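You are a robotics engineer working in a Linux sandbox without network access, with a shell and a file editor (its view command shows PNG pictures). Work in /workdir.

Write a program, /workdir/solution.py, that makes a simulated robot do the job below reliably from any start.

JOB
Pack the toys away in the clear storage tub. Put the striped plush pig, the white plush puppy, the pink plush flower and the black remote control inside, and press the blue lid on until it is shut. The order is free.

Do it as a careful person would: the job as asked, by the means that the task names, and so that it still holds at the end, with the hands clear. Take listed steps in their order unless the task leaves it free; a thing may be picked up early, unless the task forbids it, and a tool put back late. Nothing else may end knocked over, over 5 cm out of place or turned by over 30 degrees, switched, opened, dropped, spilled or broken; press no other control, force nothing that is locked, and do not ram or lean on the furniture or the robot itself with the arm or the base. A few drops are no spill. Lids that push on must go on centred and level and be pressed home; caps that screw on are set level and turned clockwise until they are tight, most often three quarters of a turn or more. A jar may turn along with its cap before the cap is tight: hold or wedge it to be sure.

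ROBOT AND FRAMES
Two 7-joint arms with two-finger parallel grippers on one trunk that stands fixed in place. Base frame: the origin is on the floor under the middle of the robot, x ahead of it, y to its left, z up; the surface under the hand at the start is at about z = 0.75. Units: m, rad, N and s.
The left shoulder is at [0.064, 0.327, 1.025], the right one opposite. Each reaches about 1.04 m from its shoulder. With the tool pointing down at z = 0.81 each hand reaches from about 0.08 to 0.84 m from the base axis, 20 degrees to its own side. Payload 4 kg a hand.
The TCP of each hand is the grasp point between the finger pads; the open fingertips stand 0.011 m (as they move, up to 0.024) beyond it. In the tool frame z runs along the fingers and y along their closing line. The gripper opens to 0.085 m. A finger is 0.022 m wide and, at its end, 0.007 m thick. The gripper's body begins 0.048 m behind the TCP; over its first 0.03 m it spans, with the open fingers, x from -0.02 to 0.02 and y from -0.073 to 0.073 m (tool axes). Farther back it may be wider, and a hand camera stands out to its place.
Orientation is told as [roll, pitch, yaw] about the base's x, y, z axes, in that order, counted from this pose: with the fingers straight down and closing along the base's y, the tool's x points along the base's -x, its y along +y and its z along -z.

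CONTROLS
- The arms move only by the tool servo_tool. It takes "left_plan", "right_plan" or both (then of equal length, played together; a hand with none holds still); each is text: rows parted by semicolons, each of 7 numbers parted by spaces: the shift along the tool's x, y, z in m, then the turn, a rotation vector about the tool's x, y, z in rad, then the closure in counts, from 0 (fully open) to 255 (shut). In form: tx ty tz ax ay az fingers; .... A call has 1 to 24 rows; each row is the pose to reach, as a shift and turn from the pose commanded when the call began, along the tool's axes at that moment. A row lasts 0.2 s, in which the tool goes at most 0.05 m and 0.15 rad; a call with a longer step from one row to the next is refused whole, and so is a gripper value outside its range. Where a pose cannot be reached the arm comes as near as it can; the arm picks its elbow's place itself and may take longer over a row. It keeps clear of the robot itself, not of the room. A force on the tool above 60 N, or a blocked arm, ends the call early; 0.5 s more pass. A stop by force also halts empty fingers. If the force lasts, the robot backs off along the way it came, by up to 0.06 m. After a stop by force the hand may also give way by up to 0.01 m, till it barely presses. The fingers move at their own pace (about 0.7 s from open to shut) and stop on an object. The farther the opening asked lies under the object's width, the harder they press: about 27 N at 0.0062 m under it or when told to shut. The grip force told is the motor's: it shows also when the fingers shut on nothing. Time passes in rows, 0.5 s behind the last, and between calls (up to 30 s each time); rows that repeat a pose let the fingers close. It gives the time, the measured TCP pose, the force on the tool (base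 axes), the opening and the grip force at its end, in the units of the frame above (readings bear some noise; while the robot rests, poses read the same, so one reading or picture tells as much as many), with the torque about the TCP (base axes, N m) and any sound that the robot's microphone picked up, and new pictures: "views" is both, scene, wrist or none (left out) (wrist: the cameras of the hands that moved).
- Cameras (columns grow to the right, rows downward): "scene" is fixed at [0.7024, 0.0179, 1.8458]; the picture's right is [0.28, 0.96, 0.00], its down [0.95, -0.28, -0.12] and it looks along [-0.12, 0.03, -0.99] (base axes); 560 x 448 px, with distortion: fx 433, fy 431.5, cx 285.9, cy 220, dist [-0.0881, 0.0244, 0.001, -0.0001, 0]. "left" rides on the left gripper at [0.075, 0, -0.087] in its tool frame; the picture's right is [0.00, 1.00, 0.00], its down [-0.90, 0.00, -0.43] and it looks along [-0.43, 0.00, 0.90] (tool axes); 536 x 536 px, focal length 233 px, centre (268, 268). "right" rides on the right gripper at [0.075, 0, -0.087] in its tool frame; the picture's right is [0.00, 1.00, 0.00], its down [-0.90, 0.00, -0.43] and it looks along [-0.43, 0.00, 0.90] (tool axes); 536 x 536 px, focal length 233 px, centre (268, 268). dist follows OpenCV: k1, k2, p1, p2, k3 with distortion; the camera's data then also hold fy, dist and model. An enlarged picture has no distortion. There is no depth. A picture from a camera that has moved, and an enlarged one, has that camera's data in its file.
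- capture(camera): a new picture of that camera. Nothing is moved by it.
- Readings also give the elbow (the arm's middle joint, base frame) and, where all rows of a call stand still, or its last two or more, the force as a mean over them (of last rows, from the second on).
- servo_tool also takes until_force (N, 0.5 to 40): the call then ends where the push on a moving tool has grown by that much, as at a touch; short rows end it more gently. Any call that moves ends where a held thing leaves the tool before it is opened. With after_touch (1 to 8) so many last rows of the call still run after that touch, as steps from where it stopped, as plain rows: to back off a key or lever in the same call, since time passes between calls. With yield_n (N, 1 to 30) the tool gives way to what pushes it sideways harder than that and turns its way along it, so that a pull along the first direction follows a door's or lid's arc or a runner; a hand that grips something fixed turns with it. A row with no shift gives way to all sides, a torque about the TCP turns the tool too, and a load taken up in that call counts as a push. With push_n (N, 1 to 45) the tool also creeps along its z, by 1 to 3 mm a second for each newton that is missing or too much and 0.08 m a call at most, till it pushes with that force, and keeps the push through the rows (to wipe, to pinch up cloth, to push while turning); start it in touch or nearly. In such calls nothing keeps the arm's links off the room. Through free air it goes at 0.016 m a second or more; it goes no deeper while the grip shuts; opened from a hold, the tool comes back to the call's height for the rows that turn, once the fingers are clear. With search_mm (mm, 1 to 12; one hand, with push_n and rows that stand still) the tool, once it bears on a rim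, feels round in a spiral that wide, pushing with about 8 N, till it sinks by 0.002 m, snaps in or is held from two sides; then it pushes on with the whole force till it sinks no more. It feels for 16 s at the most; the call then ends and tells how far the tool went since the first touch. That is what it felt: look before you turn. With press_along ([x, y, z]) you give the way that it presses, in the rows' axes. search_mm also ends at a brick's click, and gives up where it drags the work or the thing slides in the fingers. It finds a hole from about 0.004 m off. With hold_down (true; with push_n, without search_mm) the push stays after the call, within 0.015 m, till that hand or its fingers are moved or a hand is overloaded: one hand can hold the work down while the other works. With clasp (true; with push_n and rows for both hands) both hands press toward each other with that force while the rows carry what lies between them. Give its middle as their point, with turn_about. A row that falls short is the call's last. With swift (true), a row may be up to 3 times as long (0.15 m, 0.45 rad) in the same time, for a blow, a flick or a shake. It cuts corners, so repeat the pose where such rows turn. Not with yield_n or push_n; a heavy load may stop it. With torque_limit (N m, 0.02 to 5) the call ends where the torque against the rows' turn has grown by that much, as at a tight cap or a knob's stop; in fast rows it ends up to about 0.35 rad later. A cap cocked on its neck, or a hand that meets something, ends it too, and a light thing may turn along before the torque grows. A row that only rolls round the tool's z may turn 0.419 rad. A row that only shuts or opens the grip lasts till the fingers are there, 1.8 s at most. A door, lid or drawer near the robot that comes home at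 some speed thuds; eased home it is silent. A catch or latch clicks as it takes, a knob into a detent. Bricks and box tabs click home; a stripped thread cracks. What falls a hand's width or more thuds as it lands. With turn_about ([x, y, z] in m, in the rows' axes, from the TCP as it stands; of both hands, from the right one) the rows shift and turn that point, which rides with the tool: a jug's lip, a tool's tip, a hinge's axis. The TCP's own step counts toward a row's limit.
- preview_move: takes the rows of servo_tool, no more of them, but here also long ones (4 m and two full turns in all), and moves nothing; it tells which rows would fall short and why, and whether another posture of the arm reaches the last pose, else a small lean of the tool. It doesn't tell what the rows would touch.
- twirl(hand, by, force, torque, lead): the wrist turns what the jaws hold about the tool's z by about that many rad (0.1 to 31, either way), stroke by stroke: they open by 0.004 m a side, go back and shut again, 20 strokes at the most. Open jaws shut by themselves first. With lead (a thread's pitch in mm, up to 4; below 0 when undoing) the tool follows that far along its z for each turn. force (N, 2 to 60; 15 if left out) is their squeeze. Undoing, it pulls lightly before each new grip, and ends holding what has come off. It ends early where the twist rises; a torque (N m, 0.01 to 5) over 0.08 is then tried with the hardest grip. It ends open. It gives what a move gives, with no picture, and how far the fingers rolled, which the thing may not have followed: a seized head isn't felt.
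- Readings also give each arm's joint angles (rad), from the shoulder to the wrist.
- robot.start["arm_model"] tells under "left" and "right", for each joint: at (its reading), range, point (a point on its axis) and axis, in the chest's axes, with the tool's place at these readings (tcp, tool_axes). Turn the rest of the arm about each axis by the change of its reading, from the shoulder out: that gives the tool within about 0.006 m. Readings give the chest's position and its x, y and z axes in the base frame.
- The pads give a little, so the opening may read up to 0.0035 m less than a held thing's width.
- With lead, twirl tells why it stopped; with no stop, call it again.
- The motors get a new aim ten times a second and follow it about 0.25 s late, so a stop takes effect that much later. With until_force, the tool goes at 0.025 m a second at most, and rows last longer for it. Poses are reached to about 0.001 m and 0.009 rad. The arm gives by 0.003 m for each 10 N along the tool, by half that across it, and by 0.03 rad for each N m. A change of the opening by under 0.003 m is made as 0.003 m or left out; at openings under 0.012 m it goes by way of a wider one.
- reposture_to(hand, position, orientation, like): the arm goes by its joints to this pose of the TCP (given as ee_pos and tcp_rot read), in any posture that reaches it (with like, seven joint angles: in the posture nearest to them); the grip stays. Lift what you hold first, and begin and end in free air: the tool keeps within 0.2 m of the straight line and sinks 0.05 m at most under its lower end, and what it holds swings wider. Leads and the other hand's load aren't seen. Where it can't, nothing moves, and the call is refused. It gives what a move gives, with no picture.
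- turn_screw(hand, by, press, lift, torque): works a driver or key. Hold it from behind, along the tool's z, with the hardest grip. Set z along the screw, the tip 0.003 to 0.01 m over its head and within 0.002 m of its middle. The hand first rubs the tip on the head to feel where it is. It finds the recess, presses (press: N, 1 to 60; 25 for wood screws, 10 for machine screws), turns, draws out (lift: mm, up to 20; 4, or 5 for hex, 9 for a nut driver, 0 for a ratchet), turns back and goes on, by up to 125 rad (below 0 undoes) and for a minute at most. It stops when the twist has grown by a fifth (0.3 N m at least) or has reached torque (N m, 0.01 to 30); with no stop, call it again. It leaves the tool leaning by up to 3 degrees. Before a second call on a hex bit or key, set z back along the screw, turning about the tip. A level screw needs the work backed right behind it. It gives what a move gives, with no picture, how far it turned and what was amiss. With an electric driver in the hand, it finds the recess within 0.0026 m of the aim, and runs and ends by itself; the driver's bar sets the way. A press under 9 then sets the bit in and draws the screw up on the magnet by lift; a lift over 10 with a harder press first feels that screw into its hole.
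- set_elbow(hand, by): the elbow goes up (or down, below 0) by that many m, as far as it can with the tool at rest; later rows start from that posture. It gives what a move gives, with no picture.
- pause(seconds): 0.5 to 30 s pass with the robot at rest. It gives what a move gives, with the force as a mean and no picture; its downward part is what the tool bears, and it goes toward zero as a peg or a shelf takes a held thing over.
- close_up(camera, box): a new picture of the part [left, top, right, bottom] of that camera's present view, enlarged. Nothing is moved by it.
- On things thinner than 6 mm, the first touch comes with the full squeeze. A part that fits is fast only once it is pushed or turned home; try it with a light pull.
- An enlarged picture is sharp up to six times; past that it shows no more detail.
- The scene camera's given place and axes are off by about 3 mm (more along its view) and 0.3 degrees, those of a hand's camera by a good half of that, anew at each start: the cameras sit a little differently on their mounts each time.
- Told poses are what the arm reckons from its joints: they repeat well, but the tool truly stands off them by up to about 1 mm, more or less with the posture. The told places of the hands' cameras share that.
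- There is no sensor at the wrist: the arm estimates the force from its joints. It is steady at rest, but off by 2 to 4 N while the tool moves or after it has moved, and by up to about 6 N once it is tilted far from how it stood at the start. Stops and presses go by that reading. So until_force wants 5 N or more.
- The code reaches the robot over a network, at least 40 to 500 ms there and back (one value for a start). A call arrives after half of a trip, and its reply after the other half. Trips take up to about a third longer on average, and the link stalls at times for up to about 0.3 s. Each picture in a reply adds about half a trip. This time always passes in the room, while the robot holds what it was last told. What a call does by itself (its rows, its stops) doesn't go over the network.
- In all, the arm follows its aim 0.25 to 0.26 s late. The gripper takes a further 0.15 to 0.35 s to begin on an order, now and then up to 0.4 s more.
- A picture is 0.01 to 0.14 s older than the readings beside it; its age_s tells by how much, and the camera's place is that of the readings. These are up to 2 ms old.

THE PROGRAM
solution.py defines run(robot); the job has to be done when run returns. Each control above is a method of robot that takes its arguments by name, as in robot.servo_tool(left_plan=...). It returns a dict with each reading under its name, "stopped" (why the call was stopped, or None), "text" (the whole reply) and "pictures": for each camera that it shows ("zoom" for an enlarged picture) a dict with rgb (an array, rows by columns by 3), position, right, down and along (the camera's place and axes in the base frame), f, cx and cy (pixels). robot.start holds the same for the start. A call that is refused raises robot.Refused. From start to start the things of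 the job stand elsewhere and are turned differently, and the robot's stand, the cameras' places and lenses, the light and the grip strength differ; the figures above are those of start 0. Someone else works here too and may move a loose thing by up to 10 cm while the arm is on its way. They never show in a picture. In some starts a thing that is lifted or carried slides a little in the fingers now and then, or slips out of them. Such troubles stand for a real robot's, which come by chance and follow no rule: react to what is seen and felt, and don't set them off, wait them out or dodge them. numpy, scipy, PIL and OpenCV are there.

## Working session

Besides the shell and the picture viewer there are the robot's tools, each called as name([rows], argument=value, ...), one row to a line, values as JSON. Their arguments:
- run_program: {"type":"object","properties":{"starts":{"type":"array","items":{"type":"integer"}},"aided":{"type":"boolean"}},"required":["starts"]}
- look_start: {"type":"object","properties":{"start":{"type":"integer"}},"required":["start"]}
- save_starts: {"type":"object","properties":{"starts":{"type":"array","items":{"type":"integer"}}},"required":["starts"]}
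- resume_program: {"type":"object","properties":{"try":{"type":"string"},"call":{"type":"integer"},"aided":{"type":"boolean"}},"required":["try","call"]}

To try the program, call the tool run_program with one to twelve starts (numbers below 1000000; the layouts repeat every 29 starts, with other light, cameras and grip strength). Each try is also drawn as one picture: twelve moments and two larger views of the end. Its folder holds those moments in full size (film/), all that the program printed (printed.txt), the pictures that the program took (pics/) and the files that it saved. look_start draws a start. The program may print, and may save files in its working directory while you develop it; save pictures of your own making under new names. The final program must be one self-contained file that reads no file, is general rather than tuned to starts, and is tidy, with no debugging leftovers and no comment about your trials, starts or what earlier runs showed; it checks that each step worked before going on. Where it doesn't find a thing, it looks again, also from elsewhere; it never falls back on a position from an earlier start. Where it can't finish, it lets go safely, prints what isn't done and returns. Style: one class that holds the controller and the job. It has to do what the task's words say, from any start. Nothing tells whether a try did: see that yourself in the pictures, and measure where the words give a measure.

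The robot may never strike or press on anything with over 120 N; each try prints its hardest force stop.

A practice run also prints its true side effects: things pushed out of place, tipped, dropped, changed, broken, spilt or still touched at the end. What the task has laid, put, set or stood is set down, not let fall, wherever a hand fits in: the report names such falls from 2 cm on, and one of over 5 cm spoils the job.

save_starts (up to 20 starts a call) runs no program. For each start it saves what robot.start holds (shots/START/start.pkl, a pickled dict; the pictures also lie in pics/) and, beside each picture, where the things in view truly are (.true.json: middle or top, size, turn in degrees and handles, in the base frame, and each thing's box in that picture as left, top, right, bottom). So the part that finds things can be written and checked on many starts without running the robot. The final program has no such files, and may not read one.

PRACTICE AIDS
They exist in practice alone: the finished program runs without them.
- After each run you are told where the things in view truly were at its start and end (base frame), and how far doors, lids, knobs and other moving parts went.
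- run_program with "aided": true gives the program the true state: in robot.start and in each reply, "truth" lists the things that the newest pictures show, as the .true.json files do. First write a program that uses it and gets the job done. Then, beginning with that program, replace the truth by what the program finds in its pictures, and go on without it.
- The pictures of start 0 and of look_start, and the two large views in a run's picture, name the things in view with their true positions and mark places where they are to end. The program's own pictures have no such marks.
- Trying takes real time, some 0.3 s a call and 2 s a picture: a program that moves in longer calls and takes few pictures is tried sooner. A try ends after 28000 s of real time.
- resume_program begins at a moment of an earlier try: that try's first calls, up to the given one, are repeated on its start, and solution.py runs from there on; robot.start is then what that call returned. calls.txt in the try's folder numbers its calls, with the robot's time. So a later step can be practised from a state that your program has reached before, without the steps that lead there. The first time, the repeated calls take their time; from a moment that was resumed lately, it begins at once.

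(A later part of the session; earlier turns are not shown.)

run_program(starts=[3,4,5,6,7,8,9,10], aided=true)

```text
start 3: the program ran to its end; ended at 59 s after 33 calls; force stops 0; side effects: none; picture: runs/036_start3/film.png
truly, at the start (base frame, m): remote control middle [0.352, -0.008, 0.761], turned -169.0 degrees; storage tub top [0.677, 0.37, 0.753], turned 69.0 degrees; striped plush pig middle [0.45, -0.104, 0.776]; storage tub middle [0.677, 0.37, 0.802], turned 69.0 degrees; plush puppy middle [0.79, 0.081, 0.768]; plush flower middle [0.642, -0.049, 0.768]; drive stick middle [0.31, -0.02, 0.787], turned to -0.0 degrees (shut 0.0, open 25.0)
truly, at the end (base frame, m): remote control middle [0.352, -0.008, 0.761], turned -169.0 degrees; storage tub top [0.677, 0.37, 0.753], turned 69.0 degrees; striped plush pig middle [0.45, -0.104, 0.776]; storage tub middle [0.677, 0.37, 0.802], turned 69.0 degrees; plush puppy middle [0.79, 0.081, 0.768]; plush flower middle [0.642, -0.049, 0.768]; drive stick middle [0.31, -0.02, 0.787], turned to -0.0 degrees (shut 0.0, open 25.0); light button middle [0.384, 0.017, 0.764], slid to -0.0 (shut 0.0, open 0.003); artificial plant middle [0.633, 0.084, 0.781], turned -129.0 degrees
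truly, parts that move: drive stick turns from 0 (shut) to 25 (open) degrees: -0 at the start, -0 to -0 on the way, -0 at the end; light button slides from 0 (shut) to 3 (open) mm: -0 at the start, -0 to -0 on the way, -0 at the end
0147, 0.9701] w 0.0653 F [-0.5, 0.1, -0.6]  
== pick ['remote']
[16] 40s servo l [0.3119, -0.0147, 0.9702] w 0.0851 F [-0.6, 0.1, -0.4]  
    plan [ 0.339  -0.014   0.7724] head 0.17 lean 0.25 roll 0.00 gap 0.071
[17] 41s repos l [0.305, -0.0205, 0.9422] w 0.0851 F [0.4, 0.2, -0.4] [1.2 0.3 0.1 1.8 0.3 0.9 -1.5] e1.42 
[18] capture {'camera': 'left'} 
    cand remote 0.46[ 0.353 -0.01   3.316] 0.28[ 0.371 -0.006  3.316] err mm [ 1. -2.] -1.0 deg
    plan [ 0.353  -0.01    0.7724] head 0.17 lean 0.25 roll 0.00 gap 0.059
[19] 42s servo l [0.3401, -0.0119, 0.8258] w 0.0653 F [0.0, 0.2, -1.1]  
[20] capture {'camera': 'left'} 
    cand remote 0.28[ 0.339 -0.014  3.316] 0.26[ 0.357 -0.008  0.175] err mm [-13.  -6.] -1.0 deg
[21] 45s servo l [0.3117, -0.0171, 0.9705] w 0.0653 F [-0.4, 0.1, -2.0]  
== pick ['remote']
[22] 46s servo l [0.3119, -0.0171, 0.9703] w 0.0851 F [-0.4, 0.2, -2.0]  
    plan [ 0.339  -0.014   0.7724] head 0.17 lean 0.25 roll 0.00 gap 0.071
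[23] 47s repos l [0.3047, -0.0201, 0.9423] w 0.0851 F [-0.5, 0.2, -2.1] [1.2 0.3 0.1 1.8 0.3 0.9 -1.4] e1.42 
[24] capture {'camera': 'left'} 
    cand remote 0.45[ 0.353 -0.01   3.316] 0.28[ 0.371 -0.006  3.316] err mm [ 1. -2.] -1.0 deg
    plan [ 0.353  -0.01    0.7724] head 0.17 lean 0.25 roll 0.00 gap 0.059
[25] 49s servo l [0.34, -0.0119, 0.8263] w 0.0653 F [0.1, 0.2, -0.6]  
[26] capture {'camera': 'left'} 
    cand remote 0.27[ 0.339 -0.014  3.316] 0.26[ 0.357 -0.008  0.175] err mm [-13.  -6.] -1.0 deg
[27] 52s servo l [0.3122, -0.0169, 0.9696] w 0.0653 F [0.4, 0.3, -1.3]  
== pick ['remote']
[28] 53s servo l [0.3126, -0.0169, 0.9695] w 0.0851 F [1.1, 0.6, -1.3]  
    plan [ 0.339  -0.014   0.7724] head 0.17 lean 0.25 roll 0.00 gap 0.071
[29] 54s repos l [0.3052, -0.02, 0.9422] w 0.0851 F [0.2, 0.4, -2.2] [1.2 0.3 0.1 1.8 0.3 0.9 -1.4] e1.42 
[30] capture {'camera': 'left'} 
    cand remote 0.44[ 0.353 -0.008  3.316] 0.28[ 0.373 -0.004  3.316] err mm [ 1. -0.] -1.0 deg
    plan [ 0.353  -0.008   0.7724] head 0.17 lean 0.25 roll 0.00 gap 0.059
[31] 56s servo l [0.3387, -0.01, 0.8251] w 0.0653 F [0.0, -0.2, -2.3]  
[32] capture {'camera': 'left'} 
    cand remote 0.30[ 0.339 -0.014  3.316] 0.26[ 0.359 -0.008  0.175] err mm [-13.  -6.] -1.0 deg
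[33] 59s servo l [0.3115, -0.0156, 0.9711] w 0.0653 F [-0.2, -0.2, -1.9]  
Stopped: the remote could not be held
Not done: the remote is not in the tub, the flower is not in the tub, the pig is not in the tub, the puppy is not in the tub, the lid is not shut

start 4: the program ran to its end; ended at 393 s after 170 calls; force stops 1, the hardest at 60 N; side effects: none; picture: runs/036_start4/film.png
truly, at the start (base frame, m): remote control middle [0.353, 0.207, 0.761], turned -168.0 degrees; storage tub top [0.595, 0.482, 0.753], turned -65.0 degrees; striped plush pig middle [0.45, -0.104, 0.776]; storage tub middle [0.595, 0.482, 0.802], turned -65.0 degrees; plush puppy middle [0.79, 0.081, 0.768]; plush flower middle [0.642, -0.049, 0.768]; drive stick middle [0.311, 0.194, 0.787], turned to -0.0 degrees (shut 0.0, open 25.0)
truly, at the end (base frame, m): remote control middle [0.616, 0.442, 0.764], turned -154.0 degrees; striped plush pig middle [0.639, 0.461, 0.802]; storage tub middle [0.595, 0.482, 0.802], turned -65.0 degrees; plush puppy middle [0.601, 0.503, 0.81]; plush flower middle [0.577, 0.501, 0.77]; tub lid middle [0.596, 0.482, 0.856], turned -69.0 degrees; drive stick middle [0.578, 0.419, 0.79], turned to 0.1 degrees (shut 0.0, open 25.0); battery cover middle [0.9, 0.544, 0.794], turned -90.0 degrees; front wheels middle [0.9, 0.496, 0.781], turned to 6.0 degrees (shut 0.0, open 360.0); radio car middle [0.9, 0.548, 0.773], turned -90.0 degrees; rear wheels middle [0.9, 0.599, 0.788], turned to 0.0 degrees (shut 0.0, open 360.0); test button middle [0.65, 0.82, 0.77], slid to -0.0 (shut 0.0, open 0.003); battery tester middle [0.69, 0.82, 0.765], turned -90.0 degrees; tester spring middle [0.676, 0.845, 0.775], slid to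 -0.0 (shut 0.0, open 0.003)
truly, parts that move: drive stick turns from 0 (shut) to 25 (open) degrees: -0 at the start, -0.1 to 0.2 on the way, 0.1 at the end; light button slides from 0 (shut) to 3 (open) mm: -0 at the start, -0 to -0 on the way, -0 at the end; front wheels turns from 0 (shut) to 360 (open) degrees: 6 at the start, 6 to 6 on the way, 6 at the end; rear wheels turns from 0 (shut) to 360 (open) degrees: 0 at the start, 0 to 0 on the way, 0 at the end; test button slides from 0 (shut) to 3 (open) mm: -0 at the start, -0 to -0 on the way, -0 at the end; tester spring slides from 0 (shut) to 3 (open) mm: -0 at the start, -0 to -0 on the way, -0 at the end; clear pencil case lid turns from 0 (shut) to 115 (open) degrees: -0 at the start, -0 to -0 on the way, -0 at the end; blue pencil case lid turns from 0 (shut) to 115 (open) degrees: -0 at the start, -0 to -0 on the way, -0 at the end
0.314] err mm [0.8 0.2] 2.0 deg z 0.858 tilt 2
    trace lid 0.61 [0.594  0.4723 0.3858] err mm [1.  0.3] 0.1 deg z 0.858 tilt 2
    trace lid 0.52 [0.5942 0.4724 0.3786] err mm [1.2 0.4] -0.3 deg z 0.858 tilt 2
    watch lid [0.5922 0.4723 0.3858] err mm [-0.8  0.3] 0.1 deg z 0.858 tilt 2 tub [0.5938 0.4822 0.4331]
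[157] 358s servo r [0.5601, 0.3335, 0.8545] w 0.0 F [-0.7, 3.7, -1.1] [0.4 1.4 -0.6 1.3 1.0 -0.8 1.6] e1.08 ['stops so far: 1, the hardest at 60 N']
    ~ lid [0.593, 0.472, 0.858] -> [0.595, 0.482, 0.856] yaw -69.0 tilt 0 top None
[158] 360s servo r [0.5533, 0.3037, 0.8553] w 0.0 F [0.9, 5.9, -0.9] [0.3 1.4 -0.6 1.4 1.0 -0.9 1.6] e1.09 ['stops so far: 1, the hardest at 60 N']
[159] 362s servo r [0.5531, 0.3041, 0.9697] w 0.0 F [-1.3, 3.8, -1.7] [0.3 1.2 -0.7 1.5 1.0 -0.8 1.5] e1.18 ['stops so far: 1, the hardest at 60 N']
[160] close_up {'camera': 'scene', 'box': [363, 192, 497, 327]} 
    cand lid 0.68[0.596 0.48  0.419] err mm [ 0.8 -1.8] 3.0 deg z 0.856 tilt 0
    trace lid 0.70 [0.5957 0.4804 0.3659] err mm [ 0.7 -1.6] -0.0 deg z 0.856 tilt 0
    watch lid [0.5938 0.4803 0.3659] err mm [-1.2 -1.7] -0.0 deg z 0.856 tilt 0 tub [0.5938 0.4822 0.4331]
[161] 372s repos r [0.2003, -0.6499, 1.1] w 0.0 F [-0.1, 0.0, -1.9] [-1.1 0.1 0.0 1.6 0.0 1.5 -0.0] e1.44 ['stops so far: 1, the hardest at 60 N']
== press_lid []
[162] 376s repos l [0.589, 0.4803, 0.9847] w 0.0616 F [-0.5, 0.2, 0.9] [-0.3 0.5 -0.0 1.3 0.0 1.2 0.0] e1.38 ['stops so far: 1, the hardest at 60 N']
[163] 378s servo l [0.5888, 0.4806, 0.9851] w 0.0 F [-0.4, 0.2, 0.9]  ['stops so far: 1, the hardest at 60 N']
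[164] 379s servo l [0.5918, 0.4821, 0.9045] w 0.0 F [-0.7, 0.1, 0.4]  ['stops so far: 1, the hardest at 60 N']
[165] 383s servo l [0.592, 0.4823, 0.886] w 0.0 F [-0.7, -0.8, 1.4]  ['heard: snap', 'stops so far: 1, the hardest at 60 N', 'stopped in row 13 (left hand): TOUCH']
[166] 385s servo l [0.5922, 0.4823, 0.8859] w 0.0 F [-3.4, -1.4, 10.3]  ['stops so far: 1, the hardest at 60 N']
[167] 387s servo l [0.5922, 0.4823, 0.8859] w 0.0 F [-3.8, -1.9, 15.9]  ['stops so far: 1, the hardest at 60 N']
[168] 390s servo l [0.5923, 0.4824, 0.8858] w 0.0 F [-5.7, -2.3, 22.0]  ['stops so far: 1, the hardest at 60 N']
[169] 391s servo l [0.5915, 0.4817, 0.9222] w 0.0 F [0.5, -0.2, 0.2]  ['stops so far: 1, the hardest at 60 N']
[170] 392s servo l [0.5876, 0.4808, 0.9692] w 0.0 F [1.0, -0.4, 0.2]  ['stops so far: 1, the hardest at 60 N']
   -> None
The toys are in the tub and the lid is shut.

start 5: the program ran to its end; ended at 212 s after 95 calls; force stops 0; side effects: none; picture: runs/036_start5/film.png
truly, at the start (base frame, m): remote control middle [0.269, 0.191, 0.761], turned -3.0 degrees; storage tub top [0.539, 0.351, 0.753], turned -150.0 degrees; striped plush pig middle [0.4, -0.104, 0.776]; storage tub middle [0.539, 0.351, 0.802], turned -150.0 degrees; plush puppy middle [0.74, 0.081, 0.768]; plush flower middle [0.592, -0.049, 0.768]; drive stick middle [0.313, 0.193, 0.787], turned to -0.0 degrees (shut 0.0, open 25.0); light button middle [0.232, 0.174, 0.764], slid to -0.0 (shut 0.0, open 0.003); artificial plant middle [0.583, 0.084, 0.781], turned -129.0 degrees
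truly, at the end (base frame, m): remote control middle [0.563, 0.31, 0.764], turned 27.0 degrees; striped plush pig middle [0.544, 0.297, 0.802]; storage tub middle [0.539, 0.351, 0.802], turned -149.0 degrees; plush puppy middle [0.549, 0.368, 0.801]; plush flower middle [0.525, 0.372, 0.77]
truly, parts that move: drive stick turns from 0 (shut) to 25 (open) degrees: -0 at the start, -0.3 to 0.1 on the way, -0.2 at the end; light button slides from 0 (shut) to 3 (open) mm: -0 at the start, -0 to -0 on the way, -0 at the end; front wheels turns from 0 (shut) to 360 (open) degrees: 6 at the start, 6 to 6 on the way, 6 at the end; rear wheels turns from 0 (shut) to 360 (open) degrees: 0 at the start, 0 to 0 on the way, 0 at the end; clear pencil case lid turns from 0 (shut) to 115 (open) degrees: -0 at the start, -0 to -0 on the way, -0 at the end; blue pencil case lid turns from 0 (shut) to 115 (open) degrees: -0 at the start, -0 to -0 on the way, -0 at the end; pink box lid turns from 0 (shut) to 115 (open) degrees: -0 at the start, -0 to -0 on the way, -0 at the end
 -1.0 deg
    trace tub 0.60 [0.5428 0.3487 0.5314] err mm [ 3.8 -2.3] -0.6 deg
    cand plant 0.45[0.582 0.082 2.443] 0.19[0.561 0.103 5.585] err mm [-1. -2.] -91.0 deg
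    cand lid 0.64[ 0.333 -0.32   1.466] 0.18[ 0.339 -0.275  1.466] err mm [ 6. -2.] 2.0 deg z 0.755 tilt 0
    trace lid 0.44 [ 0.3326 -0.3206  1.429 ] err mm [ 5.6 -2.6] -0.1 deg z 0.755 tilt 0
    trace lid 0.44 [ 0.3326 -0.3206  1.429 ] err mm [ 5.6 -2.6] -0.1 deg z 0.755 tilt 0
    cand remote 0.23[0.879 0.484 4.712] 0.21[0.84  0.484 4.712] err mm [316. 174.] -117.0 deg
    cand flower 0.18[ 0.948 -0.359  0.   ] 0.07[0.6   0.295 1.047] err mm [ 423. -731.]
    cand pig 0.24[0.549 0.286 0.698] 0.12[0.915 0.046 0.   ] err mm [  5. -11.]
    cand puppy 0.18[ 0.582 -0.479  6.109] 0.17[0.333 0.355 1.396] err mm [  33. -847.]
    cand lid 0.64[ 0.333 -0.32   1.466] 0.18[ 0.339 -0.275  1.466] err mm [ 6. -2.] 2.0 deg z 0.755 tilt 0
    trace lid 0.44 [ 0.3326 -0.3206  1.429 ] err mm [ 5.6 -2.6] -0.1 deg z 0.755 tilt 0
    trace lid 0.44 [ 0.3326 -0.3206  1.429 ] err mm [ 5.6 -2.6] -0.1 deg z 0.755 tilt 0
[87] 188s repos l [0.4499, 0.2996, 1.1207] w 0.0612 F [-0.5, 2.5, -2.3] [-0.0 -0.1 -0.1 1.8 -0.0 1.0 0.0] e1.44 
[88] capture {'camera': 'left'} 
    cand lid 0.15[ 0.333 -0.317  1.361] 0.05[0.576 0.346 0.628] err mm [6. 1.] -4.0 deg z 0.755 tilt 0
[89] 193s repos l [0.2, 0.7006, 1.1] w 0.0612 F [0.5, 0.1, -2.3] [-1.2 0.2 0.0 1.5 -0.0 1.5 0.0] e1.44 
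[90] 197s repos r [0.4502, -0.2497, 1.1202] w 0.0852 F [1.4, -1.2, 0.4] [0.1 -0.1 -0.1 1.8 -0.0 1.0 0.0] e1.44 
[91] capture {'camera': 'right'} 
    cand lid 0.44[ 0.327 -0.317  1.466] 0.13[ 0.333 -0.266  1.466] err mm [0. 1.] 2.0 deg z 0.755 tilt 0
    trace lid 0.62 [ 0.3259 -0.3168  1.4188] err mm [-1.1  1.2] -0.7 deg z 0.755 tilt 0
    trace lid 0.62 [ 0.3259 -0.3168  1.4188] err mm [-1.1  1.2] -0.7 deg z 0.755 tilt 0
[92] 201s repos r [0.1995, -0.6506, 1.1004] w 0.0852 F [1.1, 1.9, -1.3] [-1.0 0.1 0.1 1.6 -0.0 1.5 -0.0] e1.44 
[93] 206s repos l [0.5499, -0.0001, 1.1206] w 0.0612 F [0.8, 2.3, -2.0] [0.6 0.3 -0.0 1.3 0.0 1.1 -0.0] e1.42 
[94] capture {'camera': 'left'} 
    cand lid 0.45[ 0.327 -0.32   1.466] 0.05[ 1.038 -0.23   0.   ] err mm [ 0. -2.] 2.0 deg z 0.755 tilt 0
    trace lid 0.56 [ 0.3258 -0.3206  1.4301] err mm [-1.2 -2.6] -0.1 deg z 0.755 tilt 0
[95] 212s repos l [0.1999, 0.6997, 1.1003] w 0.0612 F [0.7, 2.2, -1.5] [-1.2 0.2 0.0 1.5 -0.0 1.5 0.0] e1.44 
Stopped: the lid was not found within reach
Not done: the lid is not shut

start 6: the program ran to its end; ended at 316 s after 149 calls; force stops 0; side effects: none; picture: runs/036_start6/film.png
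truly, at the start (base frame, m): remote control middle [0.316, 0.191, 0.761], turned 4.0 degrees; storage tub top [0.617, 0.409, 0.753], turned 2.0 degrees; striped plush pig middle [0.45, -0.104, 0.776]; storage tub middle [0.617, 0.409, 0.802], turned 2.0 degrees; plush puppy middle [0.79, 0.081, 0.768]; plush flower middle [0.642, -0.049, 0.768]; drive stick middle [0.36, 0.198, 0.787], turned to -0.0 degrees (shut 0.0, open 25.0); light button middle [0.281, 0.17, 0.764], slid to -0.0 (shut 0.0, open 0.003); artificial plant middle [0.633, 0.084, 0.781], turned -129.0 degrees
truly, at the end (base frame, m): remote control middle [0.617, 0.365, 0.764], turned -1.0 degrees; striped plush pig middle [0.594, 0.359, 0.802]; storage tub middle [0.617, 0.409, 0.802], turned 2.0 degrees; plush puppy middle [0.634, 0.426, 0.8]; plush flower middle [0.611, 0.435, 0.77]; tub lid middle [0.618, 0.409, 0.854], turned -89.0 degrees; drive stick middle [0.662, 0.368, 0.79], turned to -0.0 degrees (shut 0.0, open 25.0); front wheels middle [0.9, 0.496, 0.781], turned to 6.0 degrees (shut 0.0, open 360.0); battery cover middle [0.9, 0.544, 0.794], turned -90.0 degrees; radio car middle [0.9, 0.548, 0.773], turned -90.0 degrees; rear wheels middle [0.9, 0.599, 0.788], turned to 0.0 degrees (shut 0.0, open 360.0); artificial plant middle [0.633, 0.084, 0.781], turned -129.0 degrees
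truly, parts that move: drive stick turns from 0 (shut) to 25 (open) degrees: -0 at the start, -0.1 to 0.1 on the way, -0 at the end; light button slides from 0 (shut) to 3 (open) mm: -0 at the start, -0 to -0 on the way, -0 at the end; front wheels turns from 0 (shut) to 360 (open) degrees: 6 at the start, 6 to 6 on the way, 6 at the end; rear wheels turns from 0 (shut) to 360 (open) degrees: 0 at the start, 0 to 0 on the way, 0 at the end; clear pencil case lid turns from 0 (shut) to 115 (open) degrees: -0 at the start, -0 to -0 on the way, -0 at the end; blue pencil case lid turns from 0 (shut) to 115 (open) degrees: -0 at the start, -0 to -0 on the way, -0 at the end; pink box lid turns from 0 (shut) to 115 (open) degrees: -0 at the start, -0 to -0 on the way, -0 at the end
e_lid []
[133] 276s servo r [0.5469, 0.2275, 0.849] w 0.0 F [1.0, 1.4, 0.6] [0.2 1.4 -0.6 1.7 0.8 -1.0 1.9] e1.11 
[134] 279s servo r [0.56, 0.2659, 0.8539] w 0.0 F [0.9, 2.2, -0.1] [0.3 1.4 -0.6 1.6 0.8 -1.0 1.9] e1.10 
    ~ lid [0.606, 0.379, 0.859] -> [0.615, 0.403, 0.857] yaw -90.0 tilt 1 top None
[135] close_up {'camera': 'scene', 'box': [345, 175, 443, 273]} 
    cand lid 0.69[0.62  0.405 0.   ] 0.14[0.622 0.459 1.466] err mm [4.7 1.5] 0.0 deg z 0.857 tilt 1
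    trace lid 0.62 [0.6201 0.4046 0.0099] err mm [5.1 1.6] 0.6 deg z 0.857 tilt 1
    trace lid 0.60 [0.62   0.405  1.5797] err mm [5. 2.] 0.5 deg z 0.857 tilt 1
    watch lid [0.6153 0.4044 0.0099] err mm [0.3 1.4] 0.6 deg z 0.857 tilt 1 tub [0.6177 0.4105 0.0367]
[136] 281s servo r [0.5625, 0.2725, 0.8533] w 0.0 F [0.1, 1.1, -0.9] [0.3 1.4 -0.6 1.5 0.8 -1.0 1.9] e1.10 
    ~ lid [0.615, 0.403, 0.857] -> [0.618, 0.409, 0.854] yaw -89.0 tilt 0 top None
[137] 282s servo r [0.5516, 0.2438, 0.8547] w 0.0 F [1.5, 3.0, 0.3] [0.3 1.4 -0.6 1.6 0.8 -1.0 1.9] e1.11 
[138] 284s servo r [0.5513, 0.2435, 0.9704] w 0.0 F [1.2, 2.7, -0.6] [0.2 1.1 -0.7 1.7 0.7 -0.9 1.9] e1.21 
[139] close_up {'camera': 'scene', 'box': [345, 175, 443, 273]} 
    cand lid 0.70[0.622 0.409 0.   ] 0.14[0.626 0.465 1.466] err mm [ 3.7 -0.5] -1.0 deg z 0.854 tilt 0
    trace lid 0.71 [0.6226 0.4096 0.0039] err mm [4.6 0.6] -0.8 deg z 0.854 tilt 0
    trace lid 0.66 [0.6226 0.4101 1.5784] err mm [4.6 1.1] -0.6 deg z 0.854 tilt 0
    watch lid [0.6178 0.4094 0.0039] err mm [-0.2  0.4] -0.8 deg z 0.854 tilt 0 tub [0.6177 0.4105 0.0367]
[140] 296s repos r [0.1999, -0.6498, 1.0998] w 0.0 F [-0.3, -0.1, -0.2] [-1.0 0.1 0.1 1.6 -0.0 1.5 -0.0] e1.44 
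== press_lid []
[141] 300s repos l [0.6127, 0.41, 0.9847] w 0.0608 F [-2.4, 0.0, 0.2] [-0.2 0.6 -0.0 1.3 0.0 1.2 -0.0] e1.38 
[142] 302s servo l [0.6128, 0.4098, 0.9846] w 0.0 F [-2.3, 0.1, 0.3]  
[143] 303s servo l [0.6152, 0.41, 0.9049] w 0.0 F [-1.8, 1.3, -0.2]  
[144] 307s servo l [0.6152, 0.41, 0.8845] w 0.0 F [0.1, -0.2, 1.7]  ['heard: snap', 'stopped in row 14 (left hand): TOUCH']
[145] 309s servo l [0.6154, 0.41, 0.8845] w 0.0 F [-2.7, -0.3, 10.4]  
[146] 311s servo l [0.6154, 0.41, 0.8844] w 0.0 F [-4.7, -0.6, 16.4]  
[147] 313s servo l [0.6156, 0.41, 0.8844] w 0.0 F [-6.7, -0.8, 22.4]  
[148] 314s servo l [0.6157, 0.4107, 0.9211] w 0.0 F [0.8, 0.0, -0.2]  
[149] 316s servo l [0.6115, 0.4102, 0.9705] w 0.0 F [-0.3, -0.6, -0.2]  
   -> None
The toys are in the tub and the lid is shut.

start 7: the program ran to its end; ended at 243 s after 106 calls; force stops 0; side effects: none; picture: runs/036_start7/film.png
truly, at the start (base frame, m): remote control middle [0.336, 0.385, 0.761], turned -87.0 degrees; storage tub top [0.589, 0.372, 0.753], turned 28.0 degrees; striped plush pig middle [0.4, -0.104, 0.776]; storage tub middle [0.589, 0.372, 0.802], turned 28.0 degrees; plush puppy middle [0.74, 0.081, 0.768]; plush flower middle [0.592, -0.049, 0.768]; artificial plant middle [0.583, 0.084, 0.781], turned -129.0 degrees; drive stick middle [0.342, 0.341, 0.787], turned to -0.0 degrees (shut 0.0, open 25.0)
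truly, at the end (base frame, m): remote control middle [0.611, 0.335, 0.764], turned -152.0 degrees; striped plush pig middle [0.634, 0.359, 0.801]; storage tub middle [0.589, 0.372, 0.802], turned 28.0 degrees; plush puppy middle [0.569, 0.369, 0.806]; plush flower middle [0.57, 0.395, 0.77]
truly, parts that move: drive stick turns from 0 (shut) to 25 (open) degrees: -0 at the start, -0.2 to 0.2 on the way, 0 at the end; light button slides from 0 (shut) to 3 (open) mm: -0 at the start, -0 to -0 on the way, -0 at the end; front wheels turns from 0 (shut) to 360 (open) degrees: 6 at the start, 6 to 6 on the way, 6 at the end; rear wheels turns from 0 (shut) to 360 (open) degrees: 0 at the start, 0 to 0 on the way, 0 at the end; clear pencil case lid turns from 0 (shut) to 115 (open) degrees: -0 at the start, -0 to -0 on the way, -0 at the end; blue pencil case lid turns from 0 (shut) to 115 (open) degrees: -0 at the start, -0 to -0 on the way, -0 at the end; pink box lid turns from 0 (shut) to 115 (open) degrees: -0 at the start, -0 to -0 on the way, -0 at the end
 plant 0.26[0.573 0.082 2.443] 0.15[0.552 0.109 5.585] err mm [-10.  -2.] -91.0 deg
    cand lid 0.62[ 0.318 -0.311  0.   ] 0.13[ 0.357 -0.311  0.   ] err mm [-3.  3.] 0.0 deg z 0.755 tilt 0
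    trace lid 0.46 [ 0.318  -0.3114  0.0029] err mm [-3.   2.6] 0.2 deg z 0.755 tilt 0
    trace lid 0.46 [ 0.318  -0.3114  0.0029] err mm [-3.   2.6] 0.2 deg z 0.755 tilt 0
    cand remote 0.22[ 0.735 -0.458  3.142] 0.21[0.498 0.37  4.887] err mm [ 124. -793.] -28.0 deg
    cand flower 0.07[0.663 0.394 0.838] 0.06[0.546 0.316 1.152] err mm [93. -1.]
    cand pig 0.13[0.906 0.037 0.   ] 0.13[ 0.903 -0.047  0.   ] err mm [ 272. -322.]
    cand puppy 0.22[0.549 0.388 1.222] 0.18[ 0.729 -0.503  6.109] err mm [-20.  19.]
    cand lid 0.62[ 0.318 -0.311  0.   ] 0.13[ 0.357 -0.311  0.   ] err mm [-3.  3.] 0.0 deg z 0.755 tilt 0
    trace lid 0.46 [ 0.318  -0.3114  0.0029] err mm [-3.   2.6] 0.2 deg z 0.755 tilt 0
    trace lid 0.46 [ 0.318  -0.3114  0.0029] err mm [-3.   2.6] 0.2 deg z 0.755 tilt 0
[98] 219s repos l [0.4498, 0.2995, 1.1195] w 0.0608 F [-0.1, 0.4, -1.1] [0.0 -0.1 -0.0 1.8 -0.0 1.0 0.0] e1.44 
[99] capture {'camera': 'left'} 
    cand lid 0.16[ 0.333 -0.305  1.466] 0.06[0.609 0.367 0.628] err mm [12.  9.] -6.0 deg z 0.755 tilt 0
    trace lid 0.35 [ 0.3305 -0.3008  1.5712] err mm [ 9.5 13.2] 0.0 deg z 0.755 tilt 0
[100] 223s repos l [0.1997, 0.7004, 1.1004] w 0.0608 F [1.0, 1.0, -1.6] [-1.2 0.2 0.0 1.5 -0.0 1.5 0.0] e1.44 
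[101] 228s repos r [0.45, -0.2494, 1.1196] w 0.0851 F [2.1, 0.3, -1.5] [0.2 -0.1 -0.0 1.8 -0.0 1.0 0.0] e1.44 
[102] capture {'camera': 'right'} 
    cand lid 0.46[ 0.324 -0.311  0.   ] 0.11[ 0.33  -0.26   1.466] err mm [3. 3.] 0.0 deg z 0.755 tilt 0
    trace lid 0.60 [ 0.3237 -0.3126 -0.0061] err mm [2.7 1.4] -0.4 deg z 0.755 tilt 0
    trace lid 0.60 [ 0.3237 -0.3126  1.5654] err mm [2.7 1.4] -0.3 deg z 0.755 tilt 0
[103] 232s repos r [0.1999, -0.6502, 1.0998] w 0.0851 F [0.4, -1.1, 0.3] [-1.1 0.1 0.0 1.6 -0.0 1.5 -0.0] e1.44 
[104] 238s repos l [0.5499, -0.0009, 1.12] w 0.0608 F [0.8, -0.2, -1.5] [0.6 0.3 -0.1 1.3 0.0 1.1 -0.0] e1.42 
[105] capture {'camera': 'left'} 
    cand lid 0.43[ 0.33  -0.311  1.466] 0.05[ 1.038 -0.224  0.   ] err mm [9. 3.] -6.0 deg z 0.755 tilt 0
    trace lid 0.69 [ 0.3273 -0.3116  1.5745] err mm [6.3 2.4] 0.2 deg z 0.755 tilt 0
[106] 243s repos l [0.1999, 0.6995, 1.0996] w 0.0608 F [0.4, -0.7, 1.3] [-1.2 0.2 0.1 1.5 -0.0 1.5 0.0] e1.44 
Stopped: the lid was not found within reach
Not done: the lid is not shut

start 8: the program ran to its end; ended at 318 s after 151 calls; force stops 0; side effects: none; picture: runs/036_start8/film.png
truly, at the start (base frame, m): remote control middle [0.469, 0.166, 0.761], turned 34.0 degrees; storage tub top [0.698, 0.371, 0.753], turned -154.0 degrees; striped plush pig middle [0.5, -0.154, 0.776]; storage tub middle [0.698, 0.371, 0.802], turned -154.0 degrees; plush puppy middle [0.84, 0.031, 0.768]; plush flower middle [0.692, -0.099, 0.768]; drive stick middle [0.503, 0.194, 0.787], turned to -0.0 degrees (shut 0.0, open 25.0); light button middle [0.449, 0.13, 0.764], slid to -0.0 (shut 0.0, open 0.003)
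truly, at the end (base frame, m): remote control middle [0.716, 0.326, 0.764], turned 24.0 degrees; striped plush pig middle [0.692, 0.314, 0.802]; storage tub middle [0.698, 0.371, 0.802], turned -154.0 degrees; plush puppy middle [0.711, 0.388, 0.799]; plush flower middle [0.682, 0.392, 0.77]; tub lid middle [0.408, -0.373, 0.755], turned -88.0 degrees
truly, parts that move: drive stick turns from 0 (shut) to 25 (open) degrees: -0 at the start, -0.1 to 0.1 on the way, 0 at the end; light button slides from 0 (shut) to 3 (open) mm: -0 at the start, -0 to -0 on the way, -0 at the end; front wheels turns from 0 (shut) to 360 (open) degrees: 6 at the start, 6 to 6 on the way, 6 at the end; rear wheels turns from 0 (shut) to 360 (open) degrees: 0 at the start, 0 to 0 on the way, 0 at the end; test button slides from 0 (shut) to 3 (open) mm: -0 at the start, -0 to -0 on the way, -0 at the end; clear pencil case lid turns from 0 (shut) to 115 (open) degrees: -0 at the start, -0 to -0 on the way, -0 at the end; blue pencil case lid turns from 0 (shut) to 115 (open) degrees: -0 at the start, -0 to -0 on the way, -0 at the end; pink box lid turns from 0 (shut) to 115 (open) degrees: -0 at the start, -0 to -0 on the way, -0 at the end
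 [-0.9, -0.4, 11.6] [-0.1 0.5 -0.0 2.3 0.0 0.3 -0.0] e1.39 
[136] 294s servo r [0.4071, -0.4623, 0.7856] w 0.0 F [0.4, 9.8, 12.0] [-0.5 0.6 -0.1 2.2 0.1 0.3 0.2] e1.38 
[137] 295s servo r [0.4056, -0.4654, 0.8207] w 0.0 F [1.9, -1.1, -1.0] [-0.5 0.5 -0.1 2.2 0.1 0.4 0.2] e1.40 
[138] 297s servo r [0.4056, -0.4654, 0.8204] w 0.085 F [2.0, -1.1, -1.0] [-0.5 0.5 -0.1 2.2 0.1 0.4 0.2] e1.40 
[139] 299s servo r [0.3935, -0.464, 0.971] w 0.085 F [1.9, 0.3, -1.7] [-0.5 0.1 -0.1 2.0 -0.0 0.9 0.3] e1.44 
[140] 301s repos r [0.3926, -0.4604, 0.9555] w 0.085 F [0.7, -0.5, 1.3] [-0.4 0.2 -0.0 2.0 0.0 0.9 0.0] e1.44 
[141] capture {'camera': 'right'} 
    cand lid 0.52[ 0.408 -0.374  0.   ] 0.14[ 0.434 -0.374  0.105] err mm [ 0.  -1.3] -2.0 deg z 0.755 tilt 0
    trace lid 0.80 [ 0.4088 -0.3751  0.044 ] err mm [ 0.8 -2.1] 0.5 deg z 0.755 tilt 0
    trace lid 0.80 [ 0.4088 -0.3751  0.0439] err mm [ 0.8 -2.1] 0.5 deg z 0.755 tilt 0
    trace lid 0.67 [ 0.4087 -0.3747  1.6133] err mm [ 0.7 -1.7] 0.4 deg z 0.755 tilt 0
[142] 303s servo r [0.3914, -0.4601, 0.9708] w 0.085 F [1.3, -0.5, -1.3] [-0.4 0.1 -0.0 2.0 0.0 0.9 0.0] e1.44 
[143] 305s repos r [0.3922, -0.3731, 0.9558] w 0.085 F [2.3, -2.3, -0.8] [-0.2 0.1 -0.0 2.1 -0.0 0.9 0.0] e1.44 
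[144] capture {'camera': 'right'} 
    cand lid 0.62[ 0.411 -0.373  0.   ] 0.13[ 0.413 -0.319  1.466] err mm [ 2.8 -0.1] -2.0 deg z 0.755 tilt 0
    trace lid 0.71 [ 0.4098 -0.3744  0.0403] err mm [ 1.8 -1.4] 0.3 deg z 0.755 tilt 0
    trace lid 0.65 [ 0.4098 -0.3741  1.6107] err mm [ 1.8 -1.1] 0.3 deg z 0.755 tilt 0
    take/turn [ 73. -30.] lay 25.0 bearing 48.0
[145] 308s servo r [0.3923, -0.3735, 0.9557] w 0.0 F [2.2, -2.3, -0.7] [-0.2 0.1 -0.0 2.1 -0.0 0.9 0.0] e1.44 
[146] 309s servo r [0.4079, -0.3742, 0.7977] w 0.0 F [0.5, -0.2, 0.8] [-0.1 0.5 -0.0 2.3 0.0 0.3 -0.0] e1.39 
[147] 311s servo r [0.4084, -0.3742, 0.7857] w 0.0 F [0.8, -0.3, 2.5] [-0.1 0.5 -0.0 2.3 0.0 0.3 -0.0] e1.39 ['stopped in row 6 (right hand): TOUCH']
[148] 313s servo r [0.4084, -0.3742, 0.7856] w 0.0 F [-1.0, -0.3, 11.6] [-0.1 0.5 -0.0 2.3 0.0 0.3 -0.0] e1.39 
[149] 315s servo r [0.4073, -0.4611, 0.7858] w 0.0 F [1.0, 10.6, 14.6] [-0.5 0.6 -0.1 2.2 0.1 0.3 0.2] e1.38 
[150] 316s servo r [0.4061, -0.4666, 0.8198] w 0.0 F [2.3, -0.3, -0.8] [-0.5 0.5 -0.1 2.2 0.1 0.4 0.2] e1.40 
Stopped: the lid could not be slid to the edge
[151] 318s servo r [0.3937, -0.4636, 0.9706] w 0.0 F [0.7, 0.8, -1.2] [-0.5 0.1 -0.1 2.0 -0.0 0.9 0.3] e1.44 
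Not done: the lid is not shut

start 9: the program ran to its end; ended at 279 s after 121 calls; force stops 0; side effects: none; picture: runs/036_start9/film.png
truly, at the start (base frame, m): remote control middle [0.324, 0.026, 0.761], turned 112.0 degrees; storage tub top [0.756, 0.496, 0.753], turned 5.0 degrees; striped plush pig middle [0.5, -0.054, 0.776]; storage tub middle [0.756, 0.496, 0.802], turned 5.0 degrees; plush puppy middle [0.84, 0.131, 0.768]; plush flower middle [0.692, 0.001, 0.768]; drive stick middle [0.304, 0.065, 0.787], turned to -0.0 degrees (shut 0.0, open 25.0); light button middle [0.355, -0.001, 0.764], slid to -0.0 (shut 0.0, open 0.003)
truly, at the end (base frame, m): remote control middle [0.767, 0.45, 0.764], turned -173.0 degrees; striped plush pig middle [0.791, 0.463, 0.801]; storage tub middle [0.757, 0.496, 0.802], turned 5.0 degrees; plush puppy middle [0.769, 0.51, 0.811]; plush flower middle [0.753, 0.522, 0.77]; tub lid middle [0.757, 0.496, 0.854], turned -86.0 degrees; drive stick middle [0.723, 0.441, 0.79], turned to 0.0 degrees (shut 0.0, open 25.0); cover screw middle [0.95, 0.567, 0.79], turned -90.0 degrees; front wheels middle [0.95, 0.546, 0.781], turned to 6.0 degrees (shut 0.0, open 360.0); battery cover middle [0.95, 0.594, 0.794], turned -90.0 degrees; radio car middle [0.95, 0.598, 0.773], turned -90.0 degrees; rear wheels middle [0.95, 0.649, 0.788], turned to 0.0 degrees (shut 0.0, open 360.0); car power switch middle [0.953, 0.665, 0.798], slid to 0.0 (shut 0.0, open 0.006); artificial plant middle [0.683, 0.134, 0.781], turned -129.0 degrees; test button middle [0.7, 0.87, 0.77], slid to -0.0 (shut 0.0, open 0.003); battery tester middle [0.74, 0.87, 0.765], turned -90.0 degrees
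truly, parts that move: drive stick turns from 0 (shut) to 25 (open) degrees: -0 at the start, -0.1 to -0 on the way, 0 at the end; light button slides from 0 (shut) to 3 (open) mm: -0 at the start, -0 to -0 on the way, -0 at the end; front wheels turns from 0 (shut) to 360 (open) degrees: 6 at the start, 6 to 6 on the way, 6 at the end; rear wheels turns from 0 (shut) to 360 (open) degrees: 0 at the start, 0 to 0 on the way, 0 at the end; test button slides from 0 (shut) to 3 (open) mm: -0 at the start, -0 to -0 on the way, -0 at the end; green box lid turns from 0 (shut) to 115 (open) degrees: -0 at the start, -0 to -0 on the way, -0 at the end; clear pencil case lid turns from 0 (shut) to 115 (open) degrees: -0 at the start, -0 to -0 on the way, -0 at the end; blue pencil case lid turns from 0 (shut) to 115 (open) degrees: -0 at the start, -0 to -0 on the way, -0 at the end
] 241s servo r [0.6475, 0.3285, 0.8512] w 0.0 F [-0.6, 2.4, 0.6] [0.5 1.4 -0.6 1.2 0.5 -0.8 1.8] e1.09 
[106] 244s servo r [0.6711, 0.3583, 0.8551] w 0.0 F [0.0, 0.6, 1.5] [0.5 1.5 -0.6 1.0 0.5 -0.8 1.8] e1.07 
    ~ lid [0.74, 0.471, 0.859] -> [0.752, 0.488, 0.858] yaw -86.0 tilt 2 top None
[107] close_up {'camera': 'scene', 'box': [357, 200, 457, 300]} 
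    cand lid 0.67[0.755 0.488 0.105] 0.14[0.755 0.544 1.466] err mm [ 2.9 -0. ] 2.0 deg z 0.858 tilt 2
    trace lid 0.63 [0.7543 0.4887 0.0793] err mm [2.3 0.7] 0.5 deg z 0.858 tilt 2
    trace lid 0.58 [0.7543 0.4892 1.643 ] err mm [2.3 1.2] 0.1 deg z 0.858 tilt 2
    watch lid [0.7524 0.4887 0.0793] err mm [0.4 0.7] 0.5 deg z 0.858 tilt 2 tub [0.7569 0.496  0.1009]
[108] 246s servo r [0.6757, 0.3659, 0.8543] w 0.0 F [-0.7, 1.1, 1.4] [0.5 1.5 -0.6 1.0 0.5 -0.7 1.7] e1.06 
    ~ lid [0.752, 0.488, 0.858] -> [0.756, 0.496, 0.854] yaw -86.0 tilt 0 top None
[109] 247s servo r [0.6596, 0.3395, 0.8558] w 0.0 F [-0.5, 0.4, 0.3] [0.5 1.5 -0.6 1.1 0.5 -0.8 1.8] e1.08 
[110] 249s servo r [0.6592, 0.3392, 0.9687] w 0.0 F [-0.8, -0.2, 0.8] [0.5 1.2 -0.6 1.2 0.4 -0.7 1.8] e1.17 
[111] close_up {'camera': 'scene', 'box': [357, 200, 457, 300]} 
    cand lid 0.67[0.757 0.494 0.105] 0.17[0.767 0.454 0.314] err mm [ 0.9 -2. ] 2.0 deg z 0.854 tilt 0
    trace lid 0.69 [0.7583 0.4941 0.0659] err mm [ 2.3 -1.9] -0.2 deg z 0.854 tilt 0
    trace lid 0.69 [0.7583 0.4941 0.0659] err mm [ 2.3 -1.9] -0.2 deg z 0.854 tilt 0
    watch lid [0.7563 0.4941 0.0659] err mm [ 0.3 -1.9] -0.2 deg z 0.854 tilt 0 tub [0.7569 0.496  0.1009]
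[112] 258s repos r [0.1995, -0.6499, 1.1006] w 0.0 F [-1.5, 0.4, 2.7] [-1.1 0.1 0.1 1.6 -0.0 1.5 -0.0] e1.44 
== press_lid []
[113] 262s repos l [0.7515, 0.4942, 0.9841] w 0.0616 F [0.4, 0.5, 1.5] [-0.2 1.1 -0.0 0.2 0.0 1.7 -0.0] e1.21 
[114] 264s servo l [0.7516, 0.4945, 0.9847] w 0.0 F [0.1, 0.1, 1.1]  
[115] 266s servo l [0.7549, 0.4955, 0.9056] w 0.0 F [-0.4, 0.8, -1.2]  
[116] 270s servo l [0.7546, 0.4957, 0.8841] w 0.0 F [0.4, 0.5, 0.1]  ['heard: snap', 'stopped in row 15 (left hand): TOUCH']
[117] 272s servo l [0.7548, 0.4958, 0.8841] w 0.0 F [-2.9, -0.1, 10.7]  
[118] 274s servo l [0.7549, 0.4958, 0.8841] w 0.0 F [-4.9, -0.5, 16.3]  
[119] 276s servo l [0.7553, 0.4959, 0.884] w 0.0 F [-5.8, -1.2, 21.7]  
[120] 278s servo l [0.755, 0.4959, 0.9142] w 0.0 F [0.3, -0.1, -0.6]  
[121] 279s servo l [0.751, 0.495, 0.9691] w 0.0 F [0.4, -0.7, 0.1]  
   -> None
The toys are in the tub and the lid is shut.

start 10: the program ran to its end; ended at 275 s after 102 calls; force stops 0; side effects: none; picture: runs/036_start10/film.png
truly, at the start (base frame, m): remote control middle [0.413, -0.038, 0.761], turned 18.0 degrees; storage tub top [0.792, 0.284, 0.753], turned 5.0 degrees; striped plush pig middle [0.4, -0.154, 0.776]; storage tub middle [0.792, 0.284, 0.802], turned 5.0 degrees; plush puppy middle [0.74, 0.031, 0.768]; plush flower middle [0.592, -0.099, 0.768]; drive stick middle [0.454, -0.021, 0.787], turned to -0.0 degrees (shut 0.0, open 25.0); light button middle [0.384, -0.067, 0.764], slid to -0.0 (shut 0.0, open 0.003); artificial plant middle [0.583, 0.034, 0.781], turned -129.0 degrees
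truly, at the end (base frame, m): remote control middle [0.774, 0.254, 0.764], turned 177.0 degrees; storage tub top [0.792, 0.284, 0.753], turned 5.0 degrees; striped plush pig middle [0.4, -0.154, 0.776]; storage tub middle [0.792, 0.284, 0.802], turned 5.0 degrees; plush puppy middle [0.742, 0.04, 0.768]; plush flower middle [0.592, -0.099, 0.768]; artificial plant middle [0.583, 0.034, 0.781], turned -129.0 degrees; drive stick middle [0.73, 0.253, 0.79], turned to 0.1 degrees (shut 0.0, open 25.0); clear pencil case lid middle [0.944, -0.065, 0.776], turned to -0.0 degrees (shut 0.0, open 115.0); screwdriver middle [0.948, -0.087, 0.76], turned -90.0 degrees; clear pencil case middle [0.946, -0.065, 0.76], turned -91.0 degrees; blue pencil case lid middle [0.951, -0.263, 0.774], turned to -0.0 degrees (shut 0.0, open 115.0); front wheels middle [0.85, 0.446, 0.781], turned to 6.0 degrees (shut 0.0, open 360.0); blue pencil case middle [0.953, -0.263, 0.759], turned -90.0 degrees
truly, parts that move: drive stick turns from 0 (shut) to 25 (open) degrees: -0 at the start, -0 to 0.1 on the way, 0.1 at the end; light button slides from 0 (shut) to 3 (open) mm: -0 at the start, -0 to -0 on the way, -0 at the end; front wheels turns from 0 (shut) to 360 (open) degrees: 6 at the start, 6 to 6 on the way, 6 at the end; rear wheels turns from 0 (shut) to 360 (open) degrees: 0 at the start, 0 to 0 on the way, 0 at the end; clear pencil case lid turns from 0 (shut) to 115 (open) degrees: -0 at the start, -0 to -0 on the way, -0 at the end; blue pencil case lid turns from 0 (shut) to 115 (open) degrees: -0 at the start, -0 to -0 on the way, -0 at the end
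 -2.0, 2.0]  
[88] 248s repos l [0.6802, -0.042, 0.9489] w 0.0851 F [-0.9, -0.9, 2.0] [0.8 1.3 0.3 0.0 0.4 1.8 -1.3] e1.13 
[89] capture {'camera': 'left'} 
    cand remote 0.20[0.739 0.025 4.014] 0.19[ 0.921 -0.079  1.571] err mm [ -35. -229.] 53.0 deg
    cand plant 0.03[0.58  0.025 2.443] 0.00[0.754 0.005 4.538] err mm [-3. -9.] -91.0 deg
    plan [0.739  0.025  0.7791] head 0.56 lean 0.64 roll -0.15 gap -0.020
[90] 250s servo l [0.7173, -0.0003, 0.8235] w 0.0652 F [0.0, -0.8, 1.3]  
[91] capture {'camera': 'left'} 
    cand remote 0.19[0.723 0.039 4.538] 0.18[0.687 0.027 5.411] err mm [ -51. -215.] 83.0 deg
[92] 253s servo l [0.6838, -0.0378, 0.9505] w 0.0652 F [0.0, -1.5, 1.2]  ['left hand out of reach, approached as far as the arm can: row 5 (row 5: joint 4 at its end (1 is at the shoulder); short by 0.02 m and 0.0 r']
== pick ['remote']
[93] 254s servo l [0.6838, -0.0377, 0.9504] w 0.0851 F [-0.1, -1.5, 1.2]  
    plan [0.723  0.039  0.7781] head -1.78 lean 0.25 roll -0.15 gap -0.026
[94] 259s servo l [0.6775, -0.0416, 0.9689] w 0.0851 F [0.3, -2.8, 0.5]  
[95] 268s repos l [0.7089, 0.0766, 0.9485] w 0.0851 F [-2.2, -0.6, 1.5] [0.2 0.9 -0.1 0.8 -0.2 1.3 1.5] e1.29 
[96] capture {'camera': 'left'} 
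    cand remote 0.20[0.801 0.019 4.538] 0.19[0.743 0.083 3.142] err mm [  27. -235.] 83.0 deg
    cand plant 0.49[0.578 0.033 2.443] 0.20[0.594 0.043 1.92 ] err mm [-5. -1.] -91.0 deg
    plan [0.801 0.019 0.779] head -1.62 lean 0.44 roll -0.15 gap -0.029
    plan [0.801 0.019 0.779] head -1.62 lean 0.44 roll -0.15 gap -0.029
[97] 269s servo l [0.7072, 0.081, 0.9689] w 0.0851 F [-1.7, 0.3, 0.8]  
[98] 271s repos l [0.7812, 0.0791, 0.9492] w 0.0851 F [-1.9, 0.1, 3.9] [0.1 1.1 -0.1 0.5 -0.3 1.3 1.4] e1.22 
[99] capture {'camera': 'left'} 
    cand remote 0.21[0.801 0.023 4.538] 0.17[0.741 0.023 4.014] err mm [  27. -231.] 83.0 deg
    cand tub  
    cand plant 0.38[0.582 0.033 2.443] 0.09[0.56  0.071 5.061] err mm [-1. -1.] -91.0 deg
    plan [0.801  0.023  0.7832] head -1.82 lean 0.24 roll -0.30 gap -0.032
[100] 273s servo l [0.7876, 0.039, 0.8363] w 0.0652 F [-1.3, 0.0, 3.2]  
[101] capture {'camera': 'left'} 
    cand remote 0.20[0.763 0.007 3.316] 0.16[0.745 0.029 4.014] err mm [ -11. -247.] 13.0 deg
[102] 275s servo l [0.7638, 0.069, 0.9679] w 0.0652 F [-2.8, -0.2, 0.8]  
Stopped: the remote could not be held
Not done: the remote is not in the tub, the flower is not in the tub, the pig is not in the tub, the puppy is not in the tub, the lid is not shut
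```

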